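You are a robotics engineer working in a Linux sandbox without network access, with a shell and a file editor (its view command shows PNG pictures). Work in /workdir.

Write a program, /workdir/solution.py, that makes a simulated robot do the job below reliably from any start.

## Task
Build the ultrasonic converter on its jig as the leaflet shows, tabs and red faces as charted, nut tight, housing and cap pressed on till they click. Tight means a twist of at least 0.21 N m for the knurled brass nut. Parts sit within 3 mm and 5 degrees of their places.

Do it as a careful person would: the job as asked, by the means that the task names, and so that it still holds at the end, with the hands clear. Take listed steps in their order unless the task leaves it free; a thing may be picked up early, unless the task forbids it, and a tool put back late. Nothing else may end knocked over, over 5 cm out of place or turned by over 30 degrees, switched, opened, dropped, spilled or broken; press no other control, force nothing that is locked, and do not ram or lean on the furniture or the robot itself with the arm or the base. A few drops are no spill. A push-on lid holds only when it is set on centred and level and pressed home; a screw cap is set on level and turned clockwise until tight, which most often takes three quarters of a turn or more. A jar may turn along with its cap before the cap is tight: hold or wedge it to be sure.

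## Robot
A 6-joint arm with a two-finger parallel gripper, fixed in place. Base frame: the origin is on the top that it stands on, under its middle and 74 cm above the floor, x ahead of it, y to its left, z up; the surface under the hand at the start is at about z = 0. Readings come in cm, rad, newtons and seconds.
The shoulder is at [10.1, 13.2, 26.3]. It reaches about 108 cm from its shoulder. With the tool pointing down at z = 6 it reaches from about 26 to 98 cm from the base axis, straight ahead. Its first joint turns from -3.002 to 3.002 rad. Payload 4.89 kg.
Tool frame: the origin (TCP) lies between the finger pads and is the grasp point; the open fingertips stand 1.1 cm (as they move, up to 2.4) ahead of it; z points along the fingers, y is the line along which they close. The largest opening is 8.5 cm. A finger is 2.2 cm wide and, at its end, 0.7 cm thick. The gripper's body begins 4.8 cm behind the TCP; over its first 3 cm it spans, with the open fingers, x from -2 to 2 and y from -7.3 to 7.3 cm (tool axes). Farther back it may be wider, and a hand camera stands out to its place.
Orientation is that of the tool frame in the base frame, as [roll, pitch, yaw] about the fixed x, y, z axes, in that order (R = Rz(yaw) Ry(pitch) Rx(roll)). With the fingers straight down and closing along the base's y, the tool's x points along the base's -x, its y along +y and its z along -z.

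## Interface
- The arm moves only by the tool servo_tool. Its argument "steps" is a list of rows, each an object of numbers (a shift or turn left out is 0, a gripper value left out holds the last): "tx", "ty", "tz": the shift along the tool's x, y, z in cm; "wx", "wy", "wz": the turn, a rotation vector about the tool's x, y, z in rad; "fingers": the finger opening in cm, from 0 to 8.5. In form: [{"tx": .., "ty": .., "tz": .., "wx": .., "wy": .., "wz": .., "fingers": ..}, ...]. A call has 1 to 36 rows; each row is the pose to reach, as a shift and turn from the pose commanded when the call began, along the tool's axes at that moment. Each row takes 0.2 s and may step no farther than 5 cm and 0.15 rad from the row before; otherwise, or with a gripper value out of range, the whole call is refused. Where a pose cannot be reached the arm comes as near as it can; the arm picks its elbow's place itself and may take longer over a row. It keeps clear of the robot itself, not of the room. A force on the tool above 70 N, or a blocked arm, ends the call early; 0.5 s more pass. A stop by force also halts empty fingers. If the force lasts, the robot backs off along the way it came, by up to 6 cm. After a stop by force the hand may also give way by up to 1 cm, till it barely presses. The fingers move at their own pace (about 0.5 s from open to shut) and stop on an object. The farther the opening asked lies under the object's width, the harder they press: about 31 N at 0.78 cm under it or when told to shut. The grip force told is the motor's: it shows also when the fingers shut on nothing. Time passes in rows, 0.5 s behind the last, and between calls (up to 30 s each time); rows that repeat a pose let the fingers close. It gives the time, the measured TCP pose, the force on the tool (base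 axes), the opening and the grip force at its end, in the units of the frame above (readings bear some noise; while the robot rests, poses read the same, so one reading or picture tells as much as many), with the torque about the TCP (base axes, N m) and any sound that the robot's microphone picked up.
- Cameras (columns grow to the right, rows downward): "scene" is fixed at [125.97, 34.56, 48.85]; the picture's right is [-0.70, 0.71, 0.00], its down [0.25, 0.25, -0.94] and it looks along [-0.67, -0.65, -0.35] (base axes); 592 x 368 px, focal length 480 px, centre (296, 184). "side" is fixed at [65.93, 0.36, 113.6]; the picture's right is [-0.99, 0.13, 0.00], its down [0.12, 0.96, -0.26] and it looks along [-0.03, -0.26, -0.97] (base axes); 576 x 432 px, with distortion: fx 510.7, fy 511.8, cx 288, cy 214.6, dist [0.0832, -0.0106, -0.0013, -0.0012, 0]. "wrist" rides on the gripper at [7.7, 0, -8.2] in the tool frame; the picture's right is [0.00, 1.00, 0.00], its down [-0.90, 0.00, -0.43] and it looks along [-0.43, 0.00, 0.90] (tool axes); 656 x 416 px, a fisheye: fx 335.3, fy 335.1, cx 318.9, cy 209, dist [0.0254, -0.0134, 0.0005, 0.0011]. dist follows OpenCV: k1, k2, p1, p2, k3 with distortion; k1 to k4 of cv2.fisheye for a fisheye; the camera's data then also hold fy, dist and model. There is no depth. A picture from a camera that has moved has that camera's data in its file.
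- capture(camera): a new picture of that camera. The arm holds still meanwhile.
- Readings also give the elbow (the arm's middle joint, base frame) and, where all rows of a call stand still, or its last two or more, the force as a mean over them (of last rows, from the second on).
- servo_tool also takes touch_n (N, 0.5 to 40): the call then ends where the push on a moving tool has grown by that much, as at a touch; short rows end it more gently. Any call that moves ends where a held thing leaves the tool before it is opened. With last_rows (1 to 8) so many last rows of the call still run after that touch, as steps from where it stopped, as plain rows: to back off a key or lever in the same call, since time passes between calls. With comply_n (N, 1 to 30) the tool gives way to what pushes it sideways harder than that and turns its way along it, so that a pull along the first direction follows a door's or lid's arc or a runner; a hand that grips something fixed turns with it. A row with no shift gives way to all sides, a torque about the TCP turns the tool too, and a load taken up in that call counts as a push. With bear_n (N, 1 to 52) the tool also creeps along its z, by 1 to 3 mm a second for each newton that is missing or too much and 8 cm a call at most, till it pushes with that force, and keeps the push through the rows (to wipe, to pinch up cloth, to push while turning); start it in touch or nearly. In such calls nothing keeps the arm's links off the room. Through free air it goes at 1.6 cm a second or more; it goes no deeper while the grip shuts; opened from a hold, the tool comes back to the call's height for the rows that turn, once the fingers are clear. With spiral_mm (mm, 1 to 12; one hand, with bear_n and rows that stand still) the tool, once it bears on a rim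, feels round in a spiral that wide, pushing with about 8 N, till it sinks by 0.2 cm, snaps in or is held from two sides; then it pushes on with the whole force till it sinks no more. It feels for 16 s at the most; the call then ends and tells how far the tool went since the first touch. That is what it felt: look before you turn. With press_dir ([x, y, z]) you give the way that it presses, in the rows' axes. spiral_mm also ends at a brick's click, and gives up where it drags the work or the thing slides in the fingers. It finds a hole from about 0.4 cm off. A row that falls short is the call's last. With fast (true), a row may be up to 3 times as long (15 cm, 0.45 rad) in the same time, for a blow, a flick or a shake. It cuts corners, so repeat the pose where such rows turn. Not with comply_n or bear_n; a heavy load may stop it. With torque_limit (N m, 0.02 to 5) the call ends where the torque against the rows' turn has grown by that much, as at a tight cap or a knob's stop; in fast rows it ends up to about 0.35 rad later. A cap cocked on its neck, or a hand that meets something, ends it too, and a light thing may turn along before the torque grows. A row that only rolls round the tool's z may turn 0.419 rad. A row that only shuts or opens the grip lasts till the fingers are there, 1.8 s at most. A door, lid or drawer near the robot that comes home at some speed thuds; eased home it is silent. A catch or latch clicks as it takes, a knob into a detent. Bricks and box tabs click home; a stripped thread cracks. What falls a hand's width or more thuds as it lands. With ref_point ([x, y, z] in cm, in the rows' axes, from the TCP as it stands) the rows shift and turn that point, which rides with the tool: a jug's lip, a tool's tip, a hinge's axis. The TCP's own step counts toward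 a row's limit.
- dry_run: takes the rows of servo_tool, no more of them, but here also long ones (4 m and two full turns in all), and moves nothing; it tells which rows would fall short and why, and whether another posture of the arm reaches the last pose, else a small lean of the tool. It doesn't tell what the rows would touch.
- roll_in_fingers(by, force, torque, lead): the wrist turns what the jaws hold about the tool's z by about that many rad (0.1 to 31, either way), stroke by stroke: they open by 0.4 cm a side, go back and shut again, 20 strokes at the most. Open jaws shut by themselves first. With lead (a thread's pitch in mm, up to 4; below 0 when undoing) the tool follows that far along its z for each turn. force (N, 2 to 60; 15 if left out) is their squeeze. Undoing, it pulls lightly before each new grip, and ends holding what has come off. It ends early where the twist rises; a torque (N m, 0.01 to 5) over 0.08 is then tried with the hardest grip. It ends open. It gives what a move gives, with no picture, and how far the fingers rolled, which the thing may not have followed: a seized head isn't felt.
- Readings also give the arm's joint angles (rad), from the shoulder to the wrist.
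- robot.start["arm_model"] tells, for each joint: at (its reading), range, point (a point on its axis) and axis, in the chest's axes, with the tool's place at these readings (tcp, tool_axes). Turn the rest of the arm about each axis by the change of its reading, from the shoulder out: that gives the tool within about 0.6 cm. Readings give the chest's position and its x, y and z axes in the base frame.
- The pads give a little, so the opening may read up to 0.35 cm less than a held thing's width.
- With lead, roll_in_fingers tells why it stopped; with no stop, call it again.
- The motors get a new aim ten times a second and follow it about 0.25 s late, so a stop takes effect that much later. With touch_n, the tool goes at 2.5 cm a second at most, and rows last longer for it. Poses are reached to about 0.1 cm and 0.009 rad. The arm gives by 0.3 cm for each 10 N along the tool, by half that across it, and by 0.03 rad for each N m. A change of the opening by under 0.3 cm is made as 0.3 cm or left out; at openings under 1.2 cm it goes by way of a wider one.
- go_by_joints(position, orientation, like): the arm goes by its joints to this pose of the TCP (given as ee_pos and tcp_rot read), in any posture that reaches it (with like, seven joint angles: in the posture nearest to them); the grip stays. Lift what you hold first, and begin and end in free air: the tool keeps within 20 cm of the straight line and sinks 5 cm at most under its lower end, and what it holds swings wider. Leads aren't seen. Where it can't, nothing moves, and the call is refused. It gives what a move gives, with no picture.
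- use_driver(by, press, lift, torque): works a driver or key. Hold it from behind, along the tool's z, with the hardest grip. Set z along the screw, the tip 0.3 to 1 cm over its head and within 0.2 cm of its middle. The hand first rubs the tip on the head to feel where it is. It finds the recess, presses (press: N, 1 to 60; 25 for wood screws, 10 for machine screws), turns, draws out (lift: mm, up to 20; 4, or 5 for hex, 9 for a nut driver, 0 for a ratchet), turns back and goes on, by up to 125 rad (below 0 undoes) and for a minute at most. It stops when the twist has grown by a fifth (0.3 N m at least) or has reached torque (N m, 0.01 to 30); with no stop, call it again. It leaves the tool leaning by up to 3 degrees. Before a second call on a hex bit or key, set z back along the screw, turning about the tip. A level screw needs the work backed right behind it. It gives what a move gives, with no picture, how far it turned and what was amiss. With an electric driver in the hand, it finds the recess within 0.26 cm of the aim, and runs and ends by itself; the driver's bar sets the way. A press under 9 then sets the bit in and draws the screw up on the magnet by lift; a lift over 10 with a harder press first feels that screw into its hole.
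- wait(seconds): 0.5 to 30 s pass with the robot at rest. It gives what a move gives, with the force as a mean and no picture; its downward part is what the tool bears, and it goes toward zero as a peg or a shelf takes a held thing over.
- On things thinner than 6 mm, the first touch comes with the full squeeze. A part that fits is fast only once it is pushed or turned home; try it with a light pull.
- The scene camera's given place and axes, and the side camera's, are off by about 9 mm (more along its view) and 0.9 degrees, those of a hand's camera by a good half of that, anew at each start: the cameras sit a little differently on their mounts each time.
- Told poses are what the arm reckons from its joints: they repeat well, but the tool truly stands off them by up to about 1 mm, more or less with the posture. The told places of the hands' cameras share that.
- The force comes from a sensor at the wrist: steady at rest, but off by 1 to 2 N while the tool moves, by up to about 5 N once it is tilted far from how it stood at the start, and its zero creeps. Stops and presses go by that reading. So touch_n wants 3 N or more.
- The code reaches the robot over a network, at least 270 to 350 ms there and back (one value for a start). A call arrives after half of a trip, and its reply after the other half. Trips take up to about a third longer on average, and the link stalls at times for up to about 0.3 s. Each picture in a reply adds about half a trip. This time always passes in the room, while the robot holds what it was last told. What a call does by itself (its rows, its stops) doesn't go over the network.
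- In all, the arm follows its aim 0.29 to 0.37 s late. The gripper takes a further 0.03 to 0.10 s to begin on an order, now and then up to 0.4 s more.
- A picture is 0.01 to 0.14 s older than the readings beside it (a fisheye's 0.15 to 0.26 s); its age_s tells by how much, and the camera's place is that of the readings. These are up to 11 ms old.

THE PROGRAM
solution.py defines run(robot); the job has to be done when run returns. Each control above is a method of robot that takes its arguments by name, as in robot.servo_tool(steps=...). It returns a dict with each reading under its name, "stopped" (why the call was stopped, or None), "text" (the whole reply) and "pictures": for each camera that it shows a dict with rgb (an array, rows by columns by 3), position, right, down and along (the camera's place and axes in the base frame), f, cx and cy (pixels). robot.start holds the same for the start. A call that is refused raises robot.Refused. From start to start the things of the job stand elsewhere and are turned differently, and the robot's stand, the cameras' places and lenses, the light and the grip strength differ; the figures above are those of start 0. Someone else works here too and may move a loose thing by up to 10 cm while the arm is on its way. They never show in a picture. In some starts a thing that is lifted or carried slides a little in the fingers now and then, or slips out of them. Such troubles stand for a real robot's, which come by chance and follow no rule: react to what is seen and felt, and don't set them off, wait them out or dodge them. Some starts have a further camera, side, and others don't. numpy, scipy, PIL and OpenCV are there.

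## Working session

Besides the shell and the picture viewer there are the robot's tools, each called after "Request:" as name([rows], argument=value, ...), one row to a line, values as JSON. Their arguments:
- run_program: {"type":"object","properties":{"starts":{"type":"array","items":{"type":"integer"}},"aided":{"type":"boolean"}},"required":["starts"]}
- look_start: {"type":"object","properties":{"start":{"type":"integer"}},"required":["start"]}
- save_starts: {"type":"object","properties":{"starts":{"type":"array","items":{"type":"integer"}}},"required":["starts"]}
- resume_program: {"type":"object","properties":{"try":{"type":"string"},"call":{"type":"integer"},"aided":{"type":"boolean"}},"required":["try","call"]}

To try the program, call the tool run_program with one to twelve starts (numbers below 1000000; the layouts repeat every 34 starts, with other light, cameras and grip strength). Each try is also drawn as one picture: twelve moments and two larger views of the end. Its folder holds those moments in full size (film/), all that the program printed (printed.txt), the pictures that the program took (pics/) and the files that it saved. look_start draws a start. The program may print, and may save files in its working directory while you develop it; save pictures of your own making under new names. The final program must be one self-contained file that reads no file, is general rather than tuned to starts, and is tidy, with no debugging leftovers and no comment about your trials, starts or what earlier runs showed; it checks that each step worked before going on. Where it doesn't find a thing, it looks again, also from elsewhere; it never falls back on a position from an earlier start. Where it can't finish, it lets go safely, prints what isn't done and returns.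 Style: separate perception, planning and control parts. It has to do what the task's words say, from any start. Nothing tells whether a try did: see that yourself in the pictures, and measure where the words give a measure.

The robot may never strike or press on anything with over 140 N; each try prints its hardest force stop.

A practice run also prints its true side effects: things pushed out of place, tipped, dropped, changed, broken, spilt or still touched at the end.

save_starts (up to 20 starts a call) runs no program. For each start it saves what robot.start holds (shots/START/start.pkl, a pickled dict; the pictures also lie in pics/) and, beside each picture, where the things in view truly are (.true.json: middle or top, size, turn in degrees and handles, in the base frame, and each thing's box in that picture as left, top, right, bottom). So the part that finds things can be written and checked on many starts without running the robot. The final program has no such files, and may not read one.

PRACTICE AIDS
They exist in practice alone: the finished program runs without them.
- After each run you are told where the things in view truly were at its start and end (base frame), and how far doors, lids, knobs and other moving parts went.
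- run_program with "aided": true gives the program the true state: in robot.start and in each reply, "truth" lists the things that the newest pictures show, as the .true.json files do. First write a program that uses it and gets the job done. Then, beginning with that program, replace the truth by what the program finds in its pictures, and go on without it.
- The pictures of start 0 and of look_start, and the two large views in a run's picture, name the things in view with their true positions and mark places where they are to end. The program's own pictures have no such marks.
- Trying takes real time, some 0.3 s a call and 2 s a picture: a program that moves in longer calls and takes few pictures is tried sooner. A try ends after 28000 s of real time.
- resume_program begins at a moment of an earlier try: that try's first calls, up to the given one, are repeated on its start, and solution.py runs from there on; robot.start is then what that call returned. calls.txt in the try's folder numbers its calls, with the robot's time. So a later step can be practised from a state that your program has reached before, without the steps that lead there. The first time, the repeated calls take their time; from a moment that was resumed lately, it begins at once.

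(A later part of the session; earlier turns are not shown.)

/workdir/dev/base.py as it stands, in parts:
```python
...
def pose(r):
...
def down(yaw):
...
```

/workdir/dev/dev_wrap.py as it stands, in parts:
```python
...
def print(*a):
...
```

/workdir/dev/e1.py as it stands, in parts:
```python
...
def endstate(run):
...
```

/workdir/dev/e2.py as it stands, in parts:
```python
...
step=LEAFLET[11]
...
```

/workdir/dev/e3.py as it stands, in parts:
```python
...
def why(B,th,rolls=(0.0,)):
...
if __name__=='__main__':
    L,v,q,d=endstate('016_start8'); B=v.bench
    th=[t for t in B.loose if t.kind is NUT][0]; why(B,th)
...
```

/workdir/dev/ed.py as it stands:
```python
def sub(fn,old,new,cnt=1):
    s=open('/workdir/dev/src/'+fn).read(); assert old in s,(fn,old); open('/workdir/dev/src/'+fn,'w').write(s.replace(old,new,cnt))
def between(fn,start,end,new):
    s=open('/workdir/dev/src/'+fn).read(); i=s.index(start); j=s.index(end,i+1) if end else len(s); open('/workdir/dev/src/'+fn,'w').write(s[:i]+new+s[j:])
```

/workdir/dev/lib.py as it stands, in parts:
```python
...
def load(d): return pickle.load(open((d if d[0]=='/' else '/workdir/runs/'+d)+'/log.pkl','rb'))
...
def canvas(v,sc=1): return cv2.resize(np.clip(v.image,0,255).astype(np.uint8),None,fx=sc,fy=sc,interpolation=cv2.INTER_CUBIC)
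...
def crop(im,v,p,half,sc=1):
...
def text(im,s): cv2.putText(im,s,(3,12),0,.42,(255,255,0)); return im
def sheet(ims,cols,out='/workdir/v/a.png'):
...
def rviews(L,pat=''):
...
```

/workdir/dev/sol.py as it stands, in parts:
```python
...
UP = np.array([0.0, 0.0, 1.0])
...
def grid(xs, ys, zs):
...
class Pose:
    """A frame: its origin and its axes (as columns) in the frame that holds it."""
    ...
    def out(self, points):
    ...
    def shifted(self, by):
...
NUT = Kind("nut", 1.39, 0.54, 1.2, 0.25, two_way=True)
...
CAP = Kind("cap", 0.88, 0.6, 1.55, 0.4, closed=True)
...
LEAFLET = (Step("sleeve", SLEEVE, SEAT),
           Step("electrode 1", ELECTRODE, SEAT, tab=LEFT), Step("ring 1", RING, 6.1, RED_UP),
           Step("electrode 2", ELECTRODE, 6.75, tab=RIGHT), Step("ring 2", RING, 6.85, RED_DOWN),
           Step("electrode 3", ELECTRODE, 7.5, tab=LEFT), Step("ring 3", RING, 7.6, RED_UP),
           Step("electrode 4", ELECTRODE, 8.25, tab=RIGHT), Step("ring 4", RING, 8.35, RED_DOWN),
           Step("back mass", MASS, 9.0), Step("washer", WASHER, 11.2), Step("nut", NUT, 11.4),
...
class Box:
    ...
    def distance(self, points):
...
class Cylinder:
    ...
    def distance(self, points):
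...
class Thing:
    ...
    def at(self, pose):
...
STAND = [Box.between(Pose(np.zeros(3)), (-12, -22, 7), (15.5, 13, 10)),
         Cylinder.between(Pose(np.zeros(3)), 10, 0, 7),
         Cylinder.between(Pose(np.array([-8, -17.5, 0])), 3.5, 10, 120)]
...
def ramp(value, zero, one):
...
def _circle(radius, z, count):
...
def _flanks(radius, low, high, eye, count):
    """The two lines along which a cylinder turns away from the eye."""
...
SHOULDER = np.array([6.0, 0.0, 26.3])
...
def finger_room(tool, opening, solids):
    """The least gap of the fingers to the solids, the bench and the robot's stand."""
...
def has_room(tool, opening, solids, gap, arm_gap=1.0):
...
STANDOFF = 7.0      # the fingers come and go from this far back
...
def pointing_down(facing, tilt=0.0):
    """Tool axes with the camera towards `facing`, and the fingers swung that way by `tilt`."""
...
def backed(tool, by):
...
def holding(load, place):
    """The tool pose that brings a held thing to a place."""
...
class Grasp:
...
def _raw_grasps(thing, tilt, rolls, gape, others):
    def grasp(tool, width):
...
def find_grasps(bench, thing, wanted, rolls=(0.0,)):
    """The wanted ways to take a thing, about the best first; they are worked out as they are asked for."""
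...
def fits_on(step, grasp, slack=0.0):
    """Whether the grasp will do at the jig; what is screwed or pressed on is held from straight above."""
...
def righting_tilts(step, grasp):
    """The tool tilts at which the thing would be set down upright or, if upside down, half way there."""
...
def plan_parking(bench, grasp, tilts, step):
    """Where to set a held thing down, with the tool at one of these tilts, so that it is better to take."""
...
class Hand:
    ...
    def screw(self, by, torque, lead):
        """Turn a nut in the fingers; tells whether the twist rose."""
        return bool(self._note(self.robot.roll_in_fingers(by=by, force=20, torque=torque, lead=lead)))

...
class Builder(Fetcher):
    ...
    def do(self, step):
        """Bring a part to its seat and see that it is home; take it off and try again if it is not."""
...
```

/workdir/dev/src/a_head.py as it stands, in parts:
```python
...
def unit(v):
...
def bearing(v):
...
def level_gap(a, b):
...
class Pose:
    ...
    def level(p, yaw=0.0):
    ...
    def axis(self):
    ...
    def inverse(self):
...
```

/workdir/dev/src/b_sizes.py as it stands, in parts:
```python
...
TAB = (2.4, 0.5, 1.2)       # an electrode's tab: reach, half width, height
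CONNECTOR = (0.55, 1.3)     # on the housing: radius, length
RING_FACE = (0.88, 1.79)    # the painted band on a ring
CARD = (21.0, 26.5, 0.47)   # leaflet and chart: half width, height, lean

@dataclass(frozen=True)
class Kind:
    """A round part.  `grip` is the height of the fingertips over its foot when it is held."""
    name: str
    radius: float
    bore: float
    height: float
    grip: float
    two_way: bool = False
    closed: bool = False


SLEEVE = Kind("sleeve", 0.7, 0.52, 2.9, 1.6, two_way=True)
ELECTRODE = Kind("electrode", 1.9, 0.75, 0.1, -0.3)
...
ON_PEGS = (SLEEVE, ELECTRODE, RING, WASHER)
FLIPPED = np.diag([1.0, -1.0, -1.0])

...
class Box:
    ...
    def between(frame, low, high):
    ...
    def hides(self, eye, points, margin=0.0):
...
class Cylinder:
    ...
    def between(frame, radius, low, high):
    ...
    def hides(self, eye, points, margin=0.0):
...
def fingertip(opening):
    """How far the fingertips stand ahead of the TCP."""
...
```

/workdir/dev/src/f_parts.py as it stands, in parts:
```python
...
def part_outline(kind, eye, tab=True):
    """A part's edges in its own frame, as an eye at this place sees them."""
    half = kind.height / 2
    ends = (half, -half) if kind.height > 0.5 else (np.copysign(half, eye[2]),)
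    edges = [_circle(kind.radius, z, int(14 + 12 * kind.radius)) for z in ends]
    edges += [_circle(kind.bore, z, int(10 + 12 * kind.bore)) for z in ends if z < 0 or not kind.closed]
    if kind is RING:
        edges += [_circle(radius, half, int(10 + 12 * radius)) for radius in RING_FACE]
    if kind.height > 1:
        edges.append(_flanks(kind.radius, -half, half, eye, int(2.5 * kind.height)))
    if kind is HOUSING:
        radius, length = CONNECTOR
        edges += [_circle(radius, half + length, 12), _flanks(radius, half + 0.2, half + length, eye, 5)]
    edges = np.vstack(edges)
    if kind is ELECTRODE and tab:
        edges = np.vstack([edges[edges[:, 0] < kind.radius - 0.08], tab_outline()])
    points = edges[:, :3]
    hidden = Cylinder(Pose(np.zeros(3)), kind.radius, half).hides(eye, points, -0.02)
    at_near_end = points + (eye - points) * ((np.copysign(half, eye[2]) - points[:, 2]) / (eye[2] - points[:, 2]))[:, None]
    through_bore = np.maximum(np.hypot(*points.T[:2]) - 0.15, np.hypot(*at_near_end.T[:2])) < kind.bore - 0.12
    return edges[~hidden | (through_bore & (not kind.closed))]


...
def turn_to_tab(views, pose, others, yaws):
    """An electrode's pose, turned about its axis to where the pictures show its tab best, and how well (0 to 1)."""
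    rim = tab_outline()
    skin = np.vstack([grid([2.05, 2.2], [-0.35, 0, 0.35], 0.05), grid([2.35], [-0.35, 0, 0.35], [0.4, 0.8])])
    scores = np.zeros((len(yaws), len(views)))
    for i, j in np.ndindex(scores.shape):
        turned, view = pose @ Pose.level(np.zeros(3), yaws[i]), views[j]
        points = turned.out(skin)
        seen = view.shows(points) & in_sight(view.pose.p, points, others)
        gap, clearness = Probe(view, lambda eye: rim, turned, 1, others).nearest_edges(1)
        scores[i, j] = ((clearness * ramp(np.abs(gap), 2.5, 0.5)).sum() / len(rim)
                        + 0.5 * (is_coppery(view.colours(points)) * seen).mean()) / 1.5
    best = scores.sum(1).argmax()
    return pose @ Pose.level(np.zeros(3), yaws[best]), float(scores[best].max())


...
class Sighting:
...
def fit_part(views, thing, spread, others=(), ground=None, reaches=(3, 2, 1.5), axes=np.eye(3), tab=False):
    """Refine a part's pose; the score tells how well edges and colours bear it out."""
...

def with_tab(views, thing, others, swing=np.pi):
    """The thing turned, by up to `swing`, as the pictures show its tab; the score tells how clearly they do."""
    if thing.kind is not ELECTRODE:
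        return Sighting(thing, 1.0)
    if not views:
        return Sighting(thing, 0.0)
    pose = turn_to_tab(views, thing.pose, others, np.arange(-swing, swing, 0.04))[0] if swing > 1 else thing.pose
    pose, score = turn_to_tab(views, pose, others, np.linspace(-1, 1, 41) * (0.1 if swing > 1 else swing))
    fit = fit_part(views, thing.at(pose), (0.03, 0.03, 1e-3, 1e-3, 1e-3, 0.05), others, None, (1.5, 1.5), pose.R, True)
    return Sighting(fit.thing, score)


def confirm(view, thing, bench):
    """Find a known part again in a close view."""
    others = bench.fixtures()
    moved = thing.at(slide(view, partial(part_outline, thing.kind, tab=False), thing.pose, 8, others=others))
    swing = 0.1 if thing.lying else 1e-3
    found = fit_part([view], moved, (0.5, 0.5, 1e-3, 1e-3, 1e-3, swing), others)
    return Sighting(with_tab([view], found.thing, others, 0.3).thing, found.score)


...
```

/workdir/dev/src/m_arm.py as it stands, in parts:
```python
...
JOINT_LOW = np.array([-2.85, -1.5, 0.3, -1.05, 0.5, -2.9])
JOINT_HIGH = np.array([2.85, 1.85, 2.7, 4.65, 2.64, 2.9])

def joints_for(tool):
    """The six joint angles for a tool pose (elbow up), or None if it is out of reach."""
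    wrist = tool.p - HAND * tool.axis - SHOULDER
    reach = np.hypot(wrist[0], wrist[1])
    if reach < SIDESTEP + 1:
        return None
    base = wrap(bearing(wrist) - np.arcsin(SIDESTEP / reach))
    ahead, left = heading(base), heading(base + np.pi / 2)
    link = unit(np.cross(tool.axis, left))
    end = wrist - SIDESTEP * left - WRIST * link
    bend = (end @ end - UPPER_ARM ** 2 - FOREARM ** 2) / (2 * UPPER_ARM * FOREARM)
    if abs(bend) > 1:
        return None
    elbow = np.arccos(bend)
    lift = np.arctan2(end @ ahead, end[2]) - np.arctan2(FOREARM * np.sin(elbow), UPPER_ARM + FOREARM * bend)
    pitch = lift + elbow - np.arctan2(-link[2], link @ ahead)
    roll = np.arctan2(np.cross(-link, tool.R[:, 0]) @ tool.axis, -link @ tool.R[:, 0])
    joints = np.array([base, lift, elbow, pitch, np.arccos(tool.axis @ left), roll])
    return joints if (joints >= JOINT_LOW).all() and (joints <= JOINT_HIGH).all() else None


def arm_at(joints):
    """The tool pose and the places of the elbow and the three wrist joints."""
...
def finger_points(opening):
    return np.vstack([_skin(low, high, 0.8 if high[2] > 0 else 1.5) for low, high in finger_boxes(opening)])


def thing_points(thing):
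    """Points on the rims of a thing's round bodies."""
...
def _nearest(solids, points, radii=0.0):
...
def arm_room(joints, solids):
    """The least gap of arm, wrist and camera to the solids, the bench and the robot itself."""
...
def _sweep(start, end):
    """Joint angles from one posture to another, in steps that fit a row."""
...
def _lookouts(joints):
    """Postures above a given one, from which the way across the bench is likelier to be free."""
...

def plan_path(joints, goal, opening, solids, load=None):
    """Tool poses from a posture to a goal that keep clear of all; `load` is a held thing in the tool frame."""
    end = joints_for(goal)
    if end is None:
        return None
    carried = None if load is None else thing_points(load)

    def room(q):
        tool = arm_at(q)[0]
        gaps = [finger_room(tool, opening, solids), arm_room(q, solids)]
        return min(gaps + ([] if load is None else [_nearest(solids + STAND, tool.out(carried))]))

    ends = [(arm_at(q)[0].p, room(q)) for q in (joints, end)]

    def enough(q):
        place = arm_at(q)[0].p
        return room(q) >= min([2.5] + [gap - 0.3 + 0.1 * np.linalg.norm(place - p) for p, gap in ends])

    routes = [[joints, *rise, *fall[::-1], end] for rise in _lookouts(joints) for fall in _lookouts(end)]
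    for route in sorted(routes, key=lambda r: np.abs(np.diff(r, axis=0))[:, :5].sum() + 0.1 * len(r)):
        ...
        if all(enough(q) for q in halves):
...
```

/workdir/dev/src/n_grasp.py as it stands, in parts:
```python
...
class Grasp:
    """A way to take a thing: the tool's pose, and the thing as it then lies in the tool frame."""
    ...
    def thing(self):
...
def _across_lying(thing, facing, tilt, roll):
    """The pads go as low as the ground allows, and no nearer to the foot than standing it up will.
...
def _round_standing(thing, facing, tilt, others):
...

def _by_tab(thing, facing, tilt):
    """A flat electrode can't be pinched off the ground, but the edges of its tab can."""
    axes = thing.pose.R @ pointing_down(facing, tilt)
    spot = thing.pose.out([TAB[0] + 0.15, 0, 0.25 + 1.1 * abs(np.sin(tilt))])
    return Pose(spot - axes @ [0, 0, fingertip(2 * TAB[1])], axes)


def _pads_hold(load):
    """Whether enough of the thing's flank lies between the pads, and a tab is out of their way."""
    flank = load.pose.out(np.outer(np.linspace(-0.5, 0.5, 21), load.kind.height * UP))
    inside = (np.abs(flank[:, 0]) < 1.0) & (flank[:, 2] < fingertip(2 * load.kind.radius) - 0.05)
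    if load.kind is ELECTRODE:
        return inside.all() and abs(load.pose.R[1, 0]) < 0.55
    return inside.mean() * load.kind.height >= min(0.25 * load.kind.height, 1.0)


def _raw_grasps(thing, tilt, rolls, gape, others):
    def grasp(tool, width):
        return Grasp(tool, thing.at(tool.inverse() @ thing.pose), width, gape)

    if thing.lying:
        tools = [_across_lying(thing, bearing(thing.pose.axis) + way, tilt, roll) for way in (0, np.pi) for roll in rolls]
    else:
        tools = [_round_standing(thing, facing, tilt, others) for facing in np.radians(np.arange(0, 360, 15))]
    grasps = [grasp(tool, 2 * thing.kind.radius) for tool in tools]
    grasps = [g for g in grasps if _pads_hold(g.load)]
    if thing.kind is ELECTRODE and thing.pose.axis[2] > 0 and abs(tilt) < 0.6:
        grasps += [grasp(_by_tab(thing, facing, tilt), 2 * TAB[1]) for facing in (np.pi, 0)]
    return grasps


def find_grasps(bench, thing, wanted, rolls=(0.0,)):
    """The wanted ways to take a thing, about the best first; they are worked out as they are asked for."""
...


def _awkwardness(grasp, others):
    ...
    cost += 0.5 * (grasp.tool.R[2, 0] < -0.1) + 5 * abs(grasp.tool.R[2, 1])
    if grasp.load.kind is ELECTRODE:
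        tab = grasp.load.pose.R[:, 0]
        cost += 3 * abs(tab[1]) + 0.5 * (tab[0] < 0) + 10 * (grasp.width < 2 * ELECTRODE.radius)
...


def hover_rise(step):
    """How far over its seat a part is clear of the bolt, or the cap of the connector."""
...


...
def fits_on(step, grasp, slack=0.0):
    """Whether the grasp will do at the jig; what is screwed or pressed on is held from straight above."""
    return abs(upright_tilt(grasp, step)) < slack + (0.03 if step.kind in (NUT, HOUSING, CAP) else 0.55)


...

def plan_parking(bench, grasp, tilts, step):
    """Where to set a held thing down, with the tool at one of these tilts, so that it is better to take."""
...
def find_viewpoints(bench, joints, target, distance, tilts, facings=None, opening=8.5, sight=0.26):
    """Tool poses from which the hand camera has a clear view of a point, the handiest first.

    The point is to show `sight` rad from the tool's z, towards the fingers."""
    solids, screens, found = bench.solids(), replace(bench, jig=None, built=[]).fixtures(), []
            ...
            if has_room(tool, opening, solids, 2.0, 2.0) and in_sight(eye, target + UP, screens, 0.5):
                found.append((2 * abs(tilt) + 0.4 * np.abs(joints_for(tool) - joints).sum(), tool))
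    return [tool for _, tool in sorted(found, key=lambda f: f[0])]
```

View /workdir/v/a.png

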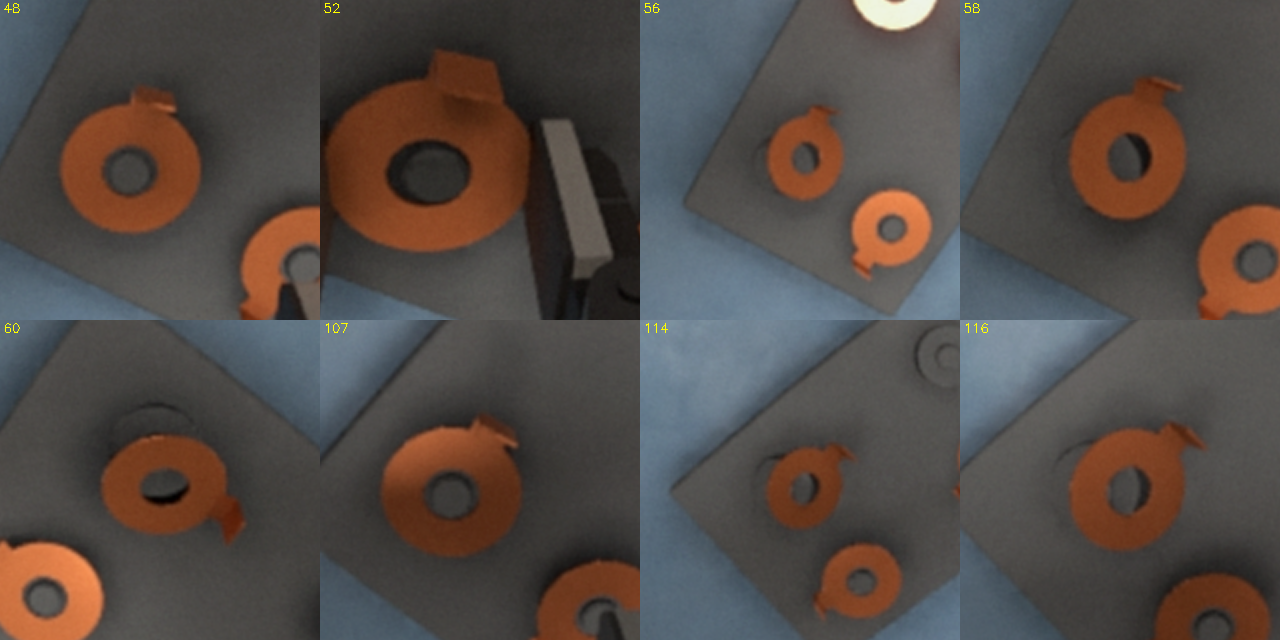

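```bash
cd /workdir/dev; cat > e4.py <<'EOF'
from lib import *
ims=[]
for run in ('016_start7','016_start10'):
    L=load(run)
    for v in rviews(L,'^cap:|^housing:.*is_home'):
        if v.grasp is not None: p=(v.hand@v.grasp.load.pose).p; K=v.grasp.load.kind
        elif 'is_home' in v.tag: p=v.bench.jig.out([0,0,14.5])
        else: p=[t for t in v.bench.loose if t.kind is CAP][0].pose.p
        ims.append(text(crop(canvas(v,3),v,p,40,3),str(v.index)+v.tag[-14:]))
sheet(ims[:15],5)
EOF
python e4.py
cat > e5.py <<'EOF'
from e1 import *
from sol import _nearest
L,v,q,d=endstate('016_start8'); B=v.bench
th=[t for t in B.loose if t.kind is NUT][0]; step=LEAFLET[11]
rest=replace(B,loose=[t for t in B.loose if t is not th])
for g in find_grasps(rest,th,lambda g:True):
    t=righting_tilts(step,g); print(np.degrees(g.slant),g.gape,np.degrees(t),plan_parking(rest,g,t,step), g.tool.p)
    parked=g.load.at(Pose(np.array([10,-60,0.6]),pointing_down(0,t[0])@g.load.pose.R)); print(parked.lean, parked.pose.axis, finger_room(holding(g.load,parked.pose),g.width,[]))
EOF
python e5.py
```

```text
50.00000000000001 1.5 [50.] None [ -0.33 -25.68   2.46]
0.0 [0. 0. 1.] 0.10006287984545459
59.99999999999999 1.5 [60.] None [ -0.43 -26.18   2.23]
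0.0 [0. 0. 1.] 0.10008254942182626
59.99999999999999 1.5 [60.] None [ -0.09 -25.92   2.23]
0.0 [0. 0. 1.] 0.10006434423900812
50.00000000000001 0.7 [50.] None [ -0.33 -25.68   2.46]
0.0 [0. 0. 1.] 0.10006287984545459
59.99999999999999 0.7 [60.] None [ -0.43 -26.18   2.23]
0.0 [0. 0. 1.] 0.10008254942182626
59.99999999999999 0.7 [60.] None [ -0.09 -25.92   2.23]
0.0 [0. 0. 1.] 0.10006434423900812
```

View /workdir/v/a.png

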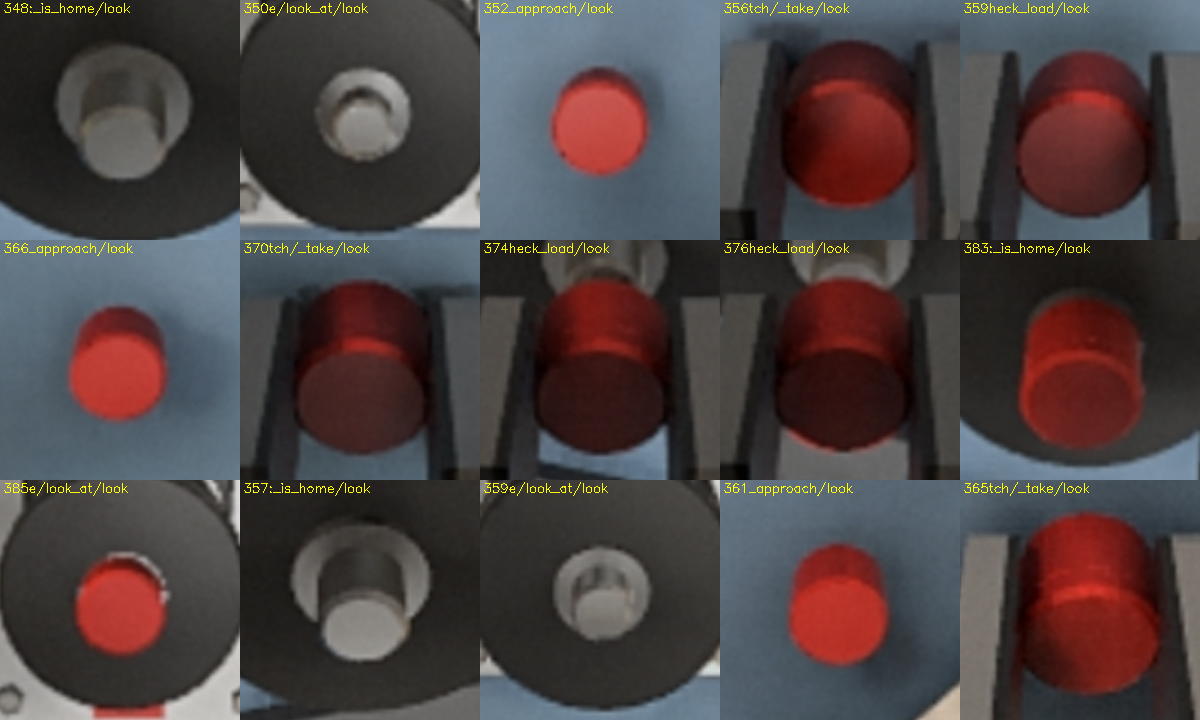

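```bash
cd /workdir/dev; cat > e5.py <<'EOF'
from e1 import *
from sol import _nearest
L,v,q,d=endstate('016_start8'); B=v.bench
th=[t for t in B.loose if t.kind is NUT][0]; step=LEAFLET[11]
bench=replace(B,loose=[t for t in B.loose if t is not th])
grasp=next(find_grasps(bench,th,lambda g:True)); tilt=righting_tilts(step,grasp)[0]
solids = bench.solids()
spots = bench.jig.out(grid(np.arange(-39, 40, 3), np.arange(-21, 7, 3), 0.0))
gaps = np.min([solid.distance(spots + UP) for solid in solids + STAND], 0)
strain = np.abs(np.linalg.norm(spots[:, :2] - SHOULDER[:2], axis=1) - 58) + 30 * ramp(spots[:, 0], 15, -5)
costs = 0.1 * strain + 0.03 * np.linalg.norm(spots - bench.jig.p, axis=1) + np.maximum(0, 10 - gaps)
for _ in range(10):
    spot = spots[costs.argmin()]; costs = costs + 10 * (np.linalg.norm(spots - spot, axis=1) < 5)
    n=0
    for facing in np.radians(np.arange(0, 360, 20)):
        parked = grasp.load.at(Pose(spot, pointing_down(facing, tilt) @ grasp.load.pose.R))
        parked = parked.at(parked.pose.shifted(-parked.foot * UP))
        tool = holding(grasp.load, parked.pose)
        st=(tool, tool.shifted(3 * UP), backed(tool, STANDOFF))
        if all(has_room(p,grasp.opening,solids,0.05) for p in st): n+=1; P=parked
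    print(spot,n, n and (P.lean,P.lying,P.pose.axis,next(find_grasps(bench,P,partial(fits_on,step)),None) is not None), finger_room(tool,grasp.opening,[]))
EOF
python e5.py; grep -n "twist\|rolled" -m3 ../runs/015_start0/calls.txt; python - <<'EOF'
import sys; sys.path.insert(0,'/workdir/dev')
from lib import *
L=load('016_start7')
for n,k,d,t in L:
    if n=='roll_in_fingers': print(k,d['stopped'],[x for x in d if x not in('text',)][-4:]); print(d['text'][:330].replace('\n',' | '))
EOF
```

```text
[  2.45 -57.06  -0.01] 6 (0.0, False, array([-0.,  0.,  1.]), False) 0.20607339024298899
[ -3.55 -57.11  -0.01] 8 (0.0, False, array([-0., -0.,  1.]), False) 0.20607339024298899
[  2.4  -51.06  -0.  ] 5 (0.0, False, array([-0., -0.,  1.]), False) 0.20607339024298899
[ -0.5  -63.09  -0.02] 6 (0.0, False, array([-0.,  0.,  1.]), False) 0.20607339024298899
[ -3.6  -51.11  -0.01] 6 (0.0, False, array([-0., -0.,  1.]), False) 0.20607339024298899
[  2.35 -45.06   0.01] 5 (0.0, False, array([-0., -0.,  1.]), False) 0.20607339024298899
[  5.3  -39.04   0.01] 2 (0.0, False, array([-0., -0.,  1.]), False) 0.20607339024298899
[ -3.65 -45.11   0.  ] 4 (0.0, False, array([-0., -0.,  1.]), False) 0.20607339024298899
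[  5.25 -33.04   0.02] 4 (0.0, False, array([-0., -0.,  1.]), False) 0.20607339024298899
[ -3.45 -69.11  -0.03] 3 (0.0, False, array([-0.,  0.,  1.]), False) 0.20607339024298899
{'by': 12.566370614359172, 'force': 20, 'torque': 0.33, 'lead': 1.5} None ['chest position', 'chest axes', 'fingers rolled', 'strokes']
time_s: 704.4 | ee_pos: [15.21, 54.09, 14.7] | tcp_rot: [3.132, 0.005, -2.36] | contact_force: [0.6, 0.4, 0.0] | mean force: [0.4, 0.34, -0.1] | wrist_torque: [-0.07, 0.09, -0.01] | grip_width: 4.12 | grip_force: 0.0 | joint angles: [1.154, 0.356, 0.0, 1.984, 2.349, 1.566, 0.37] | elbow: [11.42, 13.81, 66.1] | chest position: [-0.02, 0.0, 26.31] | ch
{'by': 12.566370614359172, 'force': 20, 'torque': 0.33, 'lead': 1.5} None ['chest position', 'chest axes', 'fingers rolled', 'strokes']
time_s: 757.2 | ee_pos: [15.22, 54.08, 14.38] | tcp_rot: [3.13, -0.007, -2.354] | contact_force: [0.1, 0.3, -0.4] | mean force: [0.01, 0.38, -0.47] | wrist_torque: [-0.06, 0.02, 0.0] | grip_width: 4.12 | grip_force: 0.1 | joint angles: [1.148, 0.365, 0.0, 1.981, 2.344, 1.557, 0.361] | elbow: [11.61, 14.1, 66.0] | chest position: [-0.02, 0.0, 26.31]
{'by': 12.566370614359172, 'force': 20, 'torque': 0.33, 'lead': 1.5} None ['chest position', 'chest axes', 'fingers rolled', 'strokes']
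time_s: 808.9 | ee_pos: [15.24, 54.06, 14.09] | tcp_rot: [3.126, -0.002, -2.348] | contact_force: [0.4, 0.5, 0.2] | mean force: [0.41, 0.34, 0.27] | wrist_torque: [-0.08, 0.08, 0.0] | grip_width: 4.12 | grip_force: 0.0 | joint angles: [1.148, 0.368, 0.0, 1.986, 2.358, 1.555, 0.353] | elbow: [11.59, 14.2, 65.99] | chest position: [-0.02, 0.0, 26.31]
{'by': 12.566370614359172, 'force': 20, 'torque': 0.33, 'lead': 1.5} the twist at the wrist rose to the torque asked for ['chest position', 'chest axes', 'fingers rolled', 'strokes']
time_s: 822.5 | ee_pos: [15.23, 54.07, 14.09] | tcp_rot: [3.14, 0.002, -2.553] | contact_force: [0.9, -0.1, -0.3] | mean force: [0.84, -0.12, -0.2] | wrist_torque: [0.0, 0.15, 0.0] | grip_width: 4.12 | grip_force: 0.1 | joint angles: [1.155, 0.37, 0.0, 1.984, 2.356, 1.569, 0.567] | elbow: [11.6, 14.3, 65.9] | chest position: [-0.02, 0.0, 26.31] | che
```

```bash
cd /workdir/dev; cat >> e5.py <<'EOF'
from e3 import why
print(P.pose.p,P.pose.R,P.foot); why(bench,P)
from sol import _raw_grasps
g=_raw_grasps(P,0.0,(0,),1.5,solids)[0]; print(g.tool.p,g.slant,fits_on(step,g),g.load.pose.p)
EOF
python e5.py | tail -22 | cut -c1-150
```

```text
[ -3.65 -45.11   0.  ] 4 (0.0, False, array([-0., -0.,  1.]), False) 0.20607339024298899
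[  5.25 -33.04   0.02] 4 (0.0, False, array([-0., -0.,  1.]), False) 0.20607339024298899
[ -3.45 -69.11  -0.03] 3 (0.0, False, array([-0.,  0.,  1.]), False) 0.20607339024298899
[ -3.45 -69.11   0.6 ] [[ 1.   -0.09 -0.  ]
 [ 0.09  1.    0.  ]
 [ 0.   -0.    1.  ]] 0.0
0 {'arm 0.7': 22, 'ik': 2}
10 {'arm -0.2': 1, 'arm 0.5': 1, 'ok': 13, 'arm 0.4': 1, 'ik': 2, 'arm -1.3': 1, 'arm -1.7': 2, 'arm -1.8': 1, 'arm -1.4': 1, 'arm -0.9': 1}
-10 {'ok': 11, 'arm 0.4': 1, 'arm -0.2': 2, 'arm -0.8': 1, 'arm -1.3': 1, 'arm -1.7': 2, 'arm -1.8': 1, 'arm -1.4': 1, 'arm -0.9': 1, 'arm 0.5': 1, 'i
20 {'arm -0.3': 1, 'ok': 14, 'arm 1.0': 1, 'ik': 2, 'arm -2.7': 1, 'arm -3.5': 1, 'arm -3.9': 1, 'arm -3.7': 1, 'arm -2.9': 1, 'arm -1.8': 1}
-20 {'ok': 12, 'arm 1.0': 1, 'arm -0.3': 2, 'arm -1.6': 1, 'arm -2.7': 1, 'arm -3.5': 1, 'arm -3.9': 1, 'arm -3.7': 1, 'arm -2.9': 1, 'arm -1.8': 1, '
30 {'arm 0.4': 1, 'ok': 15, 'ik': 2, 'arm -3.3': 1, 'arm -4.6': 1, 'arm -5.1': 1, 'arm -4.7': 1, 'arm -3.5': 1, 'arm -1.7': 1}
-30 {'ok': 13, 'arm 0.4': 2, 'arm -1.6': 1, 'arm -3.3': 1, 'arm -4.6': 1, 'arm -5.1': 1, 'arm -4.7': 1, 'arm -3.5': 1, 'arm -1.7': 1, 'ik': 2}
40 {'ok': 12, 'ik': 5, 'arm 0.7': 1, 'arm -2.5': 1, 'arm -4.0': 1, 'arm -4.6': 1, 'arm -4.2': 1, 'arm -2.9': 1, 'arm -0.7': 1}
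-40 {'ok': 11, 'arm 0.7': 1, 'arm -0.3': 1, 'arm -2.5': 1, 'arm -4.0': 1, 'arm -4.6': 1, 'arm -4.2': 1, 'arm -2.9': 1, 'arm -0.7': 1, 'ik': 4, 'arm 0.
50 {'ok': 6, 'ik': 9, 'arm 0.9': 1, 'arm -2.2': 2, 'arm -3.6': 1, 'arm -1.6': 1, 'arm 0.2': 1, 'arm -1.2': 1, 'arm -2.5': 1, 'arm -1.4': 1}
-50 {'arm -2.2': 2, 'arm -3.6': 1, 'arm -1.6': 1, 'arm -0.1': 8, 'arm -1.2': 2, 'arm -2.5': 1, 'arm -1.4': 1, 'ik': 7, 'arm -1.1': 1}
60 {'ok': 3, 'ik': 9, 'arm 0.8': 1, 'arm -0.7': 1, 'arm -0.0': 1, 'arm -4.1': 1, 'arm -5.7': 1, 'arm -4.6': 1, 'arm -2.5': 1, 'arm -2.1': 1, 'arm -0.5
-60 {'arm -4.1': 1, 'arm -5.7': 1, 'arm -4.6': 1, 'arm -2.5': 12, 'arm -2.8': 1, 'arm -2.7': 1, 'ik': 7}
70 {'arm -1.0': 2, 'ik': 18, 'arm -2.0': 1, 'arm -6.8': 1, 'arm -7.5': 1, 'arm -6.4': 1}
-70 {'ik': 15, 'arm -6.8': 1, 'arm -7.6': 1, 'arm -7.9': 2, 'arm -7.5': 1, 'arm -6.4': 1, 'arm -4.9': 3}
[ -3.45 -69.11   2.61] -4.897686185820227e-17 True [0.   0.   2.01]
```

```bash
cd /workdir/dev; cat > p1.py <<'EOF'
from ed import *
# --- sizes
sub('b_sizes.py','''CONNECTOR = (0.55, 1.3)     # on the housing: radius, length
''','''CONNECTOR = (0.54, 1.3)     # on the housing: radius, length
FLANGE = (0.97, 0.1)        # round the connector: radius, height
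''')
sub('b_sizes.py','''    closed: bool = False

''','''    closed: bool = False
    bevel: float = 0.0

''')
between('b_sizes.py','SLEEVE = Kind','FLIPPED =','''SLEEVE = Kind("sleeve", 0.71, 0.5, 2.9, 1.6, two_way=True)
ELECTRODE = Kind("electrode", 1.9, 0.75, 0.1, -0.3)
RING = Kind("piezo ring", 1.9, 0.75, 0.65, 0.05)
MASS = Kind("back mass", 1.9, 0.55, 2.2, 0.5, two_way=True, bevel=0.08)
WASHER = Kind("washer", 1.2, 0.55, 0.25, -0.25, two_way=True)
NUT = Kind("nut", 1.39, 0.54, 1.2, 0.25, two_way=True, bevel=0.05)
HOUSING = Kind("housing", 2.85, 2.6, 9.0, 5.4, closed=True, bevel=0.2)
CAP = Kind("cap", 0.89, 0.6, 1.55, 0.4, closed=True, bevel=0.1)
ON_PEGS = (SLEEVE, ELECTRODE, RING, WASHER)
FASTENED = (NUT, HOUSING, CAP)
''')
# --- outlines
sub('f_parts.py','''    edges = [_circle(kind.radius, z, int(14 + 12 * kind.radius)) for z in ends]
''','''    cuts = [kind.bevel / 2 * (z > 0 or kind.two_way) for z in ends]
    edges = [_circle(kind.radius - cut, z - np.sign(z) * cut, int(14 + 12 * kind.radius)) for z, cut in zip(ends, cuts)]
''')
sub('f_parts.py','''        edges += [_circle(radius, half + length, 12), _flanks(radius, half + 0.2, half + length, eye, 5)]
''','''        edges += [_circle(radius, half + length, 12), _flanks(radius, half + 0.2, half + length, eye, 5),
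                  _circle(FLANGE[0], half + FLANGE[1], 16)]
''')
sub('f_parts.py','''    hidden = Cylinder(Pose(np.zeros(3)), kind.radius, half).hides(eye, points, -0.02)
''','''    hidden = Cylinder(Pose(np.zeros(3)), kind.radius, half).hides(eye, points, -0.02 - kind.bevel / 2)
''')
between('f_parts.py','def with_tab','def confirm','''def with_tab(views, thing, others, swing=np.pi):
    """The thing turned, by up to `swing`, as the pictures show its tab; the score tells how clearly they do.

    An electrode that leans may also lie upside down."""
    if thing.kind is not ELECTRODE:
        return Sighting(thing, 1.0)
    if not views:
        return Sighting(thing, 0.0)
    pose = thing.pose
    if swing > 1:
        faces = [face for face in (pose, pose @ Pose(np.zeros(3), FLIPPED)) if face.axis[2] > 0 or thing.lean > 0.1]
        turned = [turn_to_tab(views, face, others, np.arange(-swing, swing, 0.04)) for face in faces]
        pose, swing = max(turned, key=lambda t: t[1])[0], 0.1
    pose, score = turn_to_tab(views, pose, others, np.linspace(-swing, swing, 41))
    fit = fit_part(views, thing.at(pose), (0.03, 0.03, 1e-3, 1e-3, 1e-3, 0.05), others, None, (1.5, 1.5), pose.R, True)
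    return Sighting(fit.thing, score)


''')
sub('f_parts.py','''    best = scores.sum(1).argmax()
    return pose @ Pose.level(np.zeros(3), yaws[best]), float(scores[best].max())
''','''    best = scores.sum(1).argmax()
    return pose @ Pose.level(np.zeros(3), yaws[best]), float(scores[best].max() + scores[best].mean()) / 2
''')
# --- arm
sub('m_arm.py','0.8 if high[2] > 0 else 1.5','0.8 if high[2] > 0 else 1.1')
between('m_arm.py','def plan_path',None,'''def _wander(start, end, is_free):
    """A route found by growing free moves at random from both ends till they meet, or None."""
    chance, trees = np.random.default_rng(0), ([[start]], [[end]])
    for count in range(500):
        ours, theirs = trees[count % 2], trees[1 - count % 2]
        aim = start + chance.random() * (end - start) + chance.normal(0, 0.4, 6)
        branch = min(ours, key=lambda b: np.linalg.norm(b[-1] - aim))
        tip = branch[-1] + chance.uniform(0.1, 0.4) * unit(aim - branch[-1])
        if is_free([branch[-1], tip]):
            ours.append(branch + [tip])
            other = min(theirs, key=lambda b: np.linalg.norm(b[-1] - tip))
            if is_free([tip, other[-1]]):
                route = ours[-1] + other[::-1]
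                return route[::-1] if count % 2 else route
    return None


def plan_path(joints, goal, opening, solids, load=None):
    """Tool poses from a posture to a goal that keep clear of all; `load` is a held thing in the tool frame."""
    end = joints_for(goal)
    if end is None:
        return None
    carried = None if load is None else thing_points(load)

    def room(q):
        tool = arm_at(q)[0]
        gaps = [finger_room(tool, opening, solids), arm_room(q, solids)]
        return min(gaps + ([] if load is None else [_nearest(solids + STAND, tool.out(carried))]))

    ends = [(arm_at(q)[0].p, room(q)) for q in (joints, end)]

    def enough(q):
        tool = arm_at(q)[0]
        same = joints_for(tool, 0.1)
        return (same is not None and np.allclose(same, q, atol=0.01)
                and room(q) >= min([2.5] + [gap - 0.3 + 0.1 * np.linalg.norm(tool.p - p) for p, gap in ends]))

    def is_free(route):
        return all(enough(q) for a, b in zip(route, route[1:]) for q in np.linspace(a, b, 2 * len(_sweep(a, b)) + 1)[1:])

    routes = [[joints, *rise, *fall[::-1], end] for rise in _lookouts(joints) for fall in _lookouts(end)]
    routes.sort(key=lambda r: np.abs(np.diff(r, axis=0))[:, :5].sum() + 0.1 * len(r))
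    route = next(filter(is_free, routes), None) or _wander(joints, end, is_free)
    return route and [arm_at(q)[0] for a, b in zip(route, route[1:]) for q in _sweep(a, b)]


''')
sub('m_arm.py','def joints_for(tool):','def joints_for(tool, slack=0.0):')
sub('m_arm.py','(joints >= JOINT_LOW).all() and (joints <= JOINT_HIGH).all()','(joints >= JOINT_LOW - slack).all() and (joints <= JOINT_HIGH + slack).all()')
# --- grasps
between('n_grasp.py','def _by_tab','def find_grasps','''def _by_tab(thing, facing, tilt):
    """A flat electrode can't be pinched off the ground, but the edges of its tab can."""
    axes = thing.pose.R @ pointing_down(facing, tilt)
    spot = thing.pose.out([TAB[0] + 0.15, 0, 0.2 + 1.1 * abs(np.sin(tilt))])
    return Pose(spot - axes @ [0, 0, fingertip(2 * TAB[1])], axes)


def _pads_hold(load):
    """Whether enough of the thing's flank lies between the pads."""
    flank = load.pose.out(np.outer(np.linspace(-0.5, 0.5, 21), load.kind.height * UP))
    inside = (np.abs(flank[:, 0]) < 1.0) & (flank[:, 2] < fingertip(2 * load.kind.radius) - 0.05)
    return inside.mean() * load.kind.height >= min(0.25 * load.kind.height, 1.0)


def _raw_grasps(thing, tilt, rolls, gape, others):
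    def grasp(tool, width):
        return Grasp(tool, thing.at(tool.inverse() @ thing.pose), width, gape)

    if thing.kind is ELECTRODE and thing.pose.axis[2] > 0:
        return [grasp(_by_tab(thing, facing, tilt), 2 * TAB[1]) for facing in (np.pi, 0) if abs(tilt) < 0.75]
    if thing.lying:
        tools = [_across_lying(thing, bearing(thing.pose.axis) + way, tilt, roll) for way in (0, np.pi) for roll in rolls]
    else:
        facings = [22.5, -22.5, 157.5, -157.5] if thing.kind is ELECTRODE else np.arange(0, 360, 15)
        tools = [_round_standing(thing, facing, tilt, others) for facing in np.radians(facings)]
    return [g for g in (grasp(tool, 2 * thing.kind.radius) for tool in tools) if _pads_hold(g.load)]


''')
between('n_grasp.py','    if grasp.load.kind is ELECTRODE:\n        tab =','def hover_rise','''    return cost + 2 * (grasp.load.kind is ELECTRODE and grasp.load.pose.p[0] < 0)


''')
sub('n_grasp.py','(0.03 if step.kind in (NUT, HOUSING, CAP) else 0.55)','(0.03 if step.kind in FASTENED else 0.55)')
between('n_grasp.py','def plan_parking','@dataclass\nclass Plan','''def free_spots(bench):
    """Spots on the bench with room round them and for the arm, about the handiest first."""
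    solids, given = bench.solids(), []
    spots = bench.jig.out(grid(np.arange(-39, 40, 3), np.arange(-21, 10, 3), 0.0))
    gaps = np.min([solid.distance(spots + UP) for solid in solids + STAND], 0)
    strain = np.abs(np.linalg.norm(spots[:, :2] - SHOULDER[:2], axis=1) - 58) + 30 * ramp(spots[:, 0], 15, -5)
    costs = 0.1 * strain + 0.03 * np.linalg.norm(spots - bench.jig.p, axis=1) + np.maximum(0, 10 - gaps)
    for spot in spots[np.argsort(costs)]:
        over = Pose(spot + 6 * UP, pointing_down(bearing(SHOULDER - spot)))
        if all(level_gap(spot, other) > 5 for other in given) and has_room(over, 0.0, solids, 1.0, 2.0):
            given.append(spot)
            yield spot


def plan_parking(bench, grasp, tilts, step):
    """Where to set a held thing down, with the tool at one of these tilts, so that it is better to take."""
    solids = bench.solids()
    for spot in islice(free_spots(bench), 12):
        options = []
        for tilt in tilts:
            for facing in np.radians(np.arange(0, 360, 20)):
                parked = grasp.load.at(Pose(spot, pointing_down(facing, tilt) @ grasp.load.pose.R))
                parked = parked.at(parked.pose.shifted(-parked.foot * UP))
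                tool = holding(grasp.load, parked.pose)
                drop = max(0.0, 0.1 - finger_room(tool, grasp.width, []))
                stations = [pose.shifted(drop * UP) for pose in (tool, tool.shifted(3 * UP), backed(tool, STANDOFF))]
                if (drop < 0.6 and _nearest(solids, thing_points(parked) + UP) > 0.9
                        and all(has_room(pose, grasp.opening, solids, 0.05) for pose in stations)):
                    joints = joints_for(stations[0])
                    cost = abs(joints[4] - np.pi / 2) + 0.2 * abs(joints[5]) + max(0, 5 - arm_room(joints, solids))
                    options.append((cost, parked))
        for _, parked in sorted(options, key=lambda o: o[0]):
            wanted = partial(righting_tilts if parked.lying or parked.pose.axis[2] * step.face < 0 else fits_on, step)
            if 0.3 < parked.lean < 1.4 or next(find_grasps(bench, parked, wanted), None):
                return parked.pose
            if not parked.lying:
                break
    return None


''')
sub('n_grasp.py','found.append((2 * abs(tilt) + 0.4','found.append((4 * abs(tilt - tilts[0]) + 0.4')
sub('n_grasp.py','''    """Tool poses from which the hand camera has a clear view of a point, the handiest first.

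    The point''','''    """Tool poses from which the hand camera has a clear view of a point, the handiest first.

    The first of the tilts is the one wished for.  The point''')
EOF
python p1.py; ./mk.sh; python e1.py | head -4; python e2.py | head -6
```

```text
[ 27.48 -53.9   -0.03] -90.03720573439762 [(array([ 47.34, -34.14,   0.  ]), np.float64(-94.93097353087425)), (array([ 48.05, -81.94,   0.  ]), np.float64(-83.45316067413174))] [array([ 31.68, -75.1 ,   0.  ]), array([ 27.49, -29.53,   0.  ])]
[  9.4 -57.1   4.5] [-1.87  1.27  0.6   0.7   1.36  0.09] [6.07, -62.86, 8.72]
0 True [  9.4  -57.1   14.36] [-1.75  0.41  1.91  2.32  1.57  0.01] True
1 True [  9.4  -57.1   14.36] [-1.75  0.41  1.91  2.32  1.57 -0.25] True
[ 17.43 -53.94   0.  ] -89.52516749356738 [(array([ 34.76, -78.97,   0.  ]), np.float64(-99.81181019474471)), (array([ 41.45, -30.37,   0.  ]), np.float64(-90.27024858157219))] [array([ 17.16, -75.38,   0.  ]), array([ 22.96, -32.66,   0.  ])]
[ -1.25 -24.76   0.6 ] [-1.61  0.29  1.82  2.12  1.57 -0.04] [17.5, -56.45, 22.55]
0 False [  3.46 -29.47   6.96] 50.00000000000001 [-1.64  0.45  2.29  2.07  2.19 -0.63] True 3.687418652561179 2.700192066357192
1 False [  2.6  -31.43   5.73] 59.99999999999999 [-1.7   0.62  2.05  1.73  2.12 -0.37] True 3.6826152210319667 2.442263445816745
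2 False [  4.2  -30.21   5.73] 59.99999999999999 [-1.58  0.59  2.16  1.86  2.24 -0.47] True 3.6826599301864946 2.5834794380993342
3 False [  3.46 -29.47   6.96] 50.00000000000001 [-1.64  0.45  2.29  2.07  2.19 -0.63] True 3.920923872035753 2.700192066357192
```

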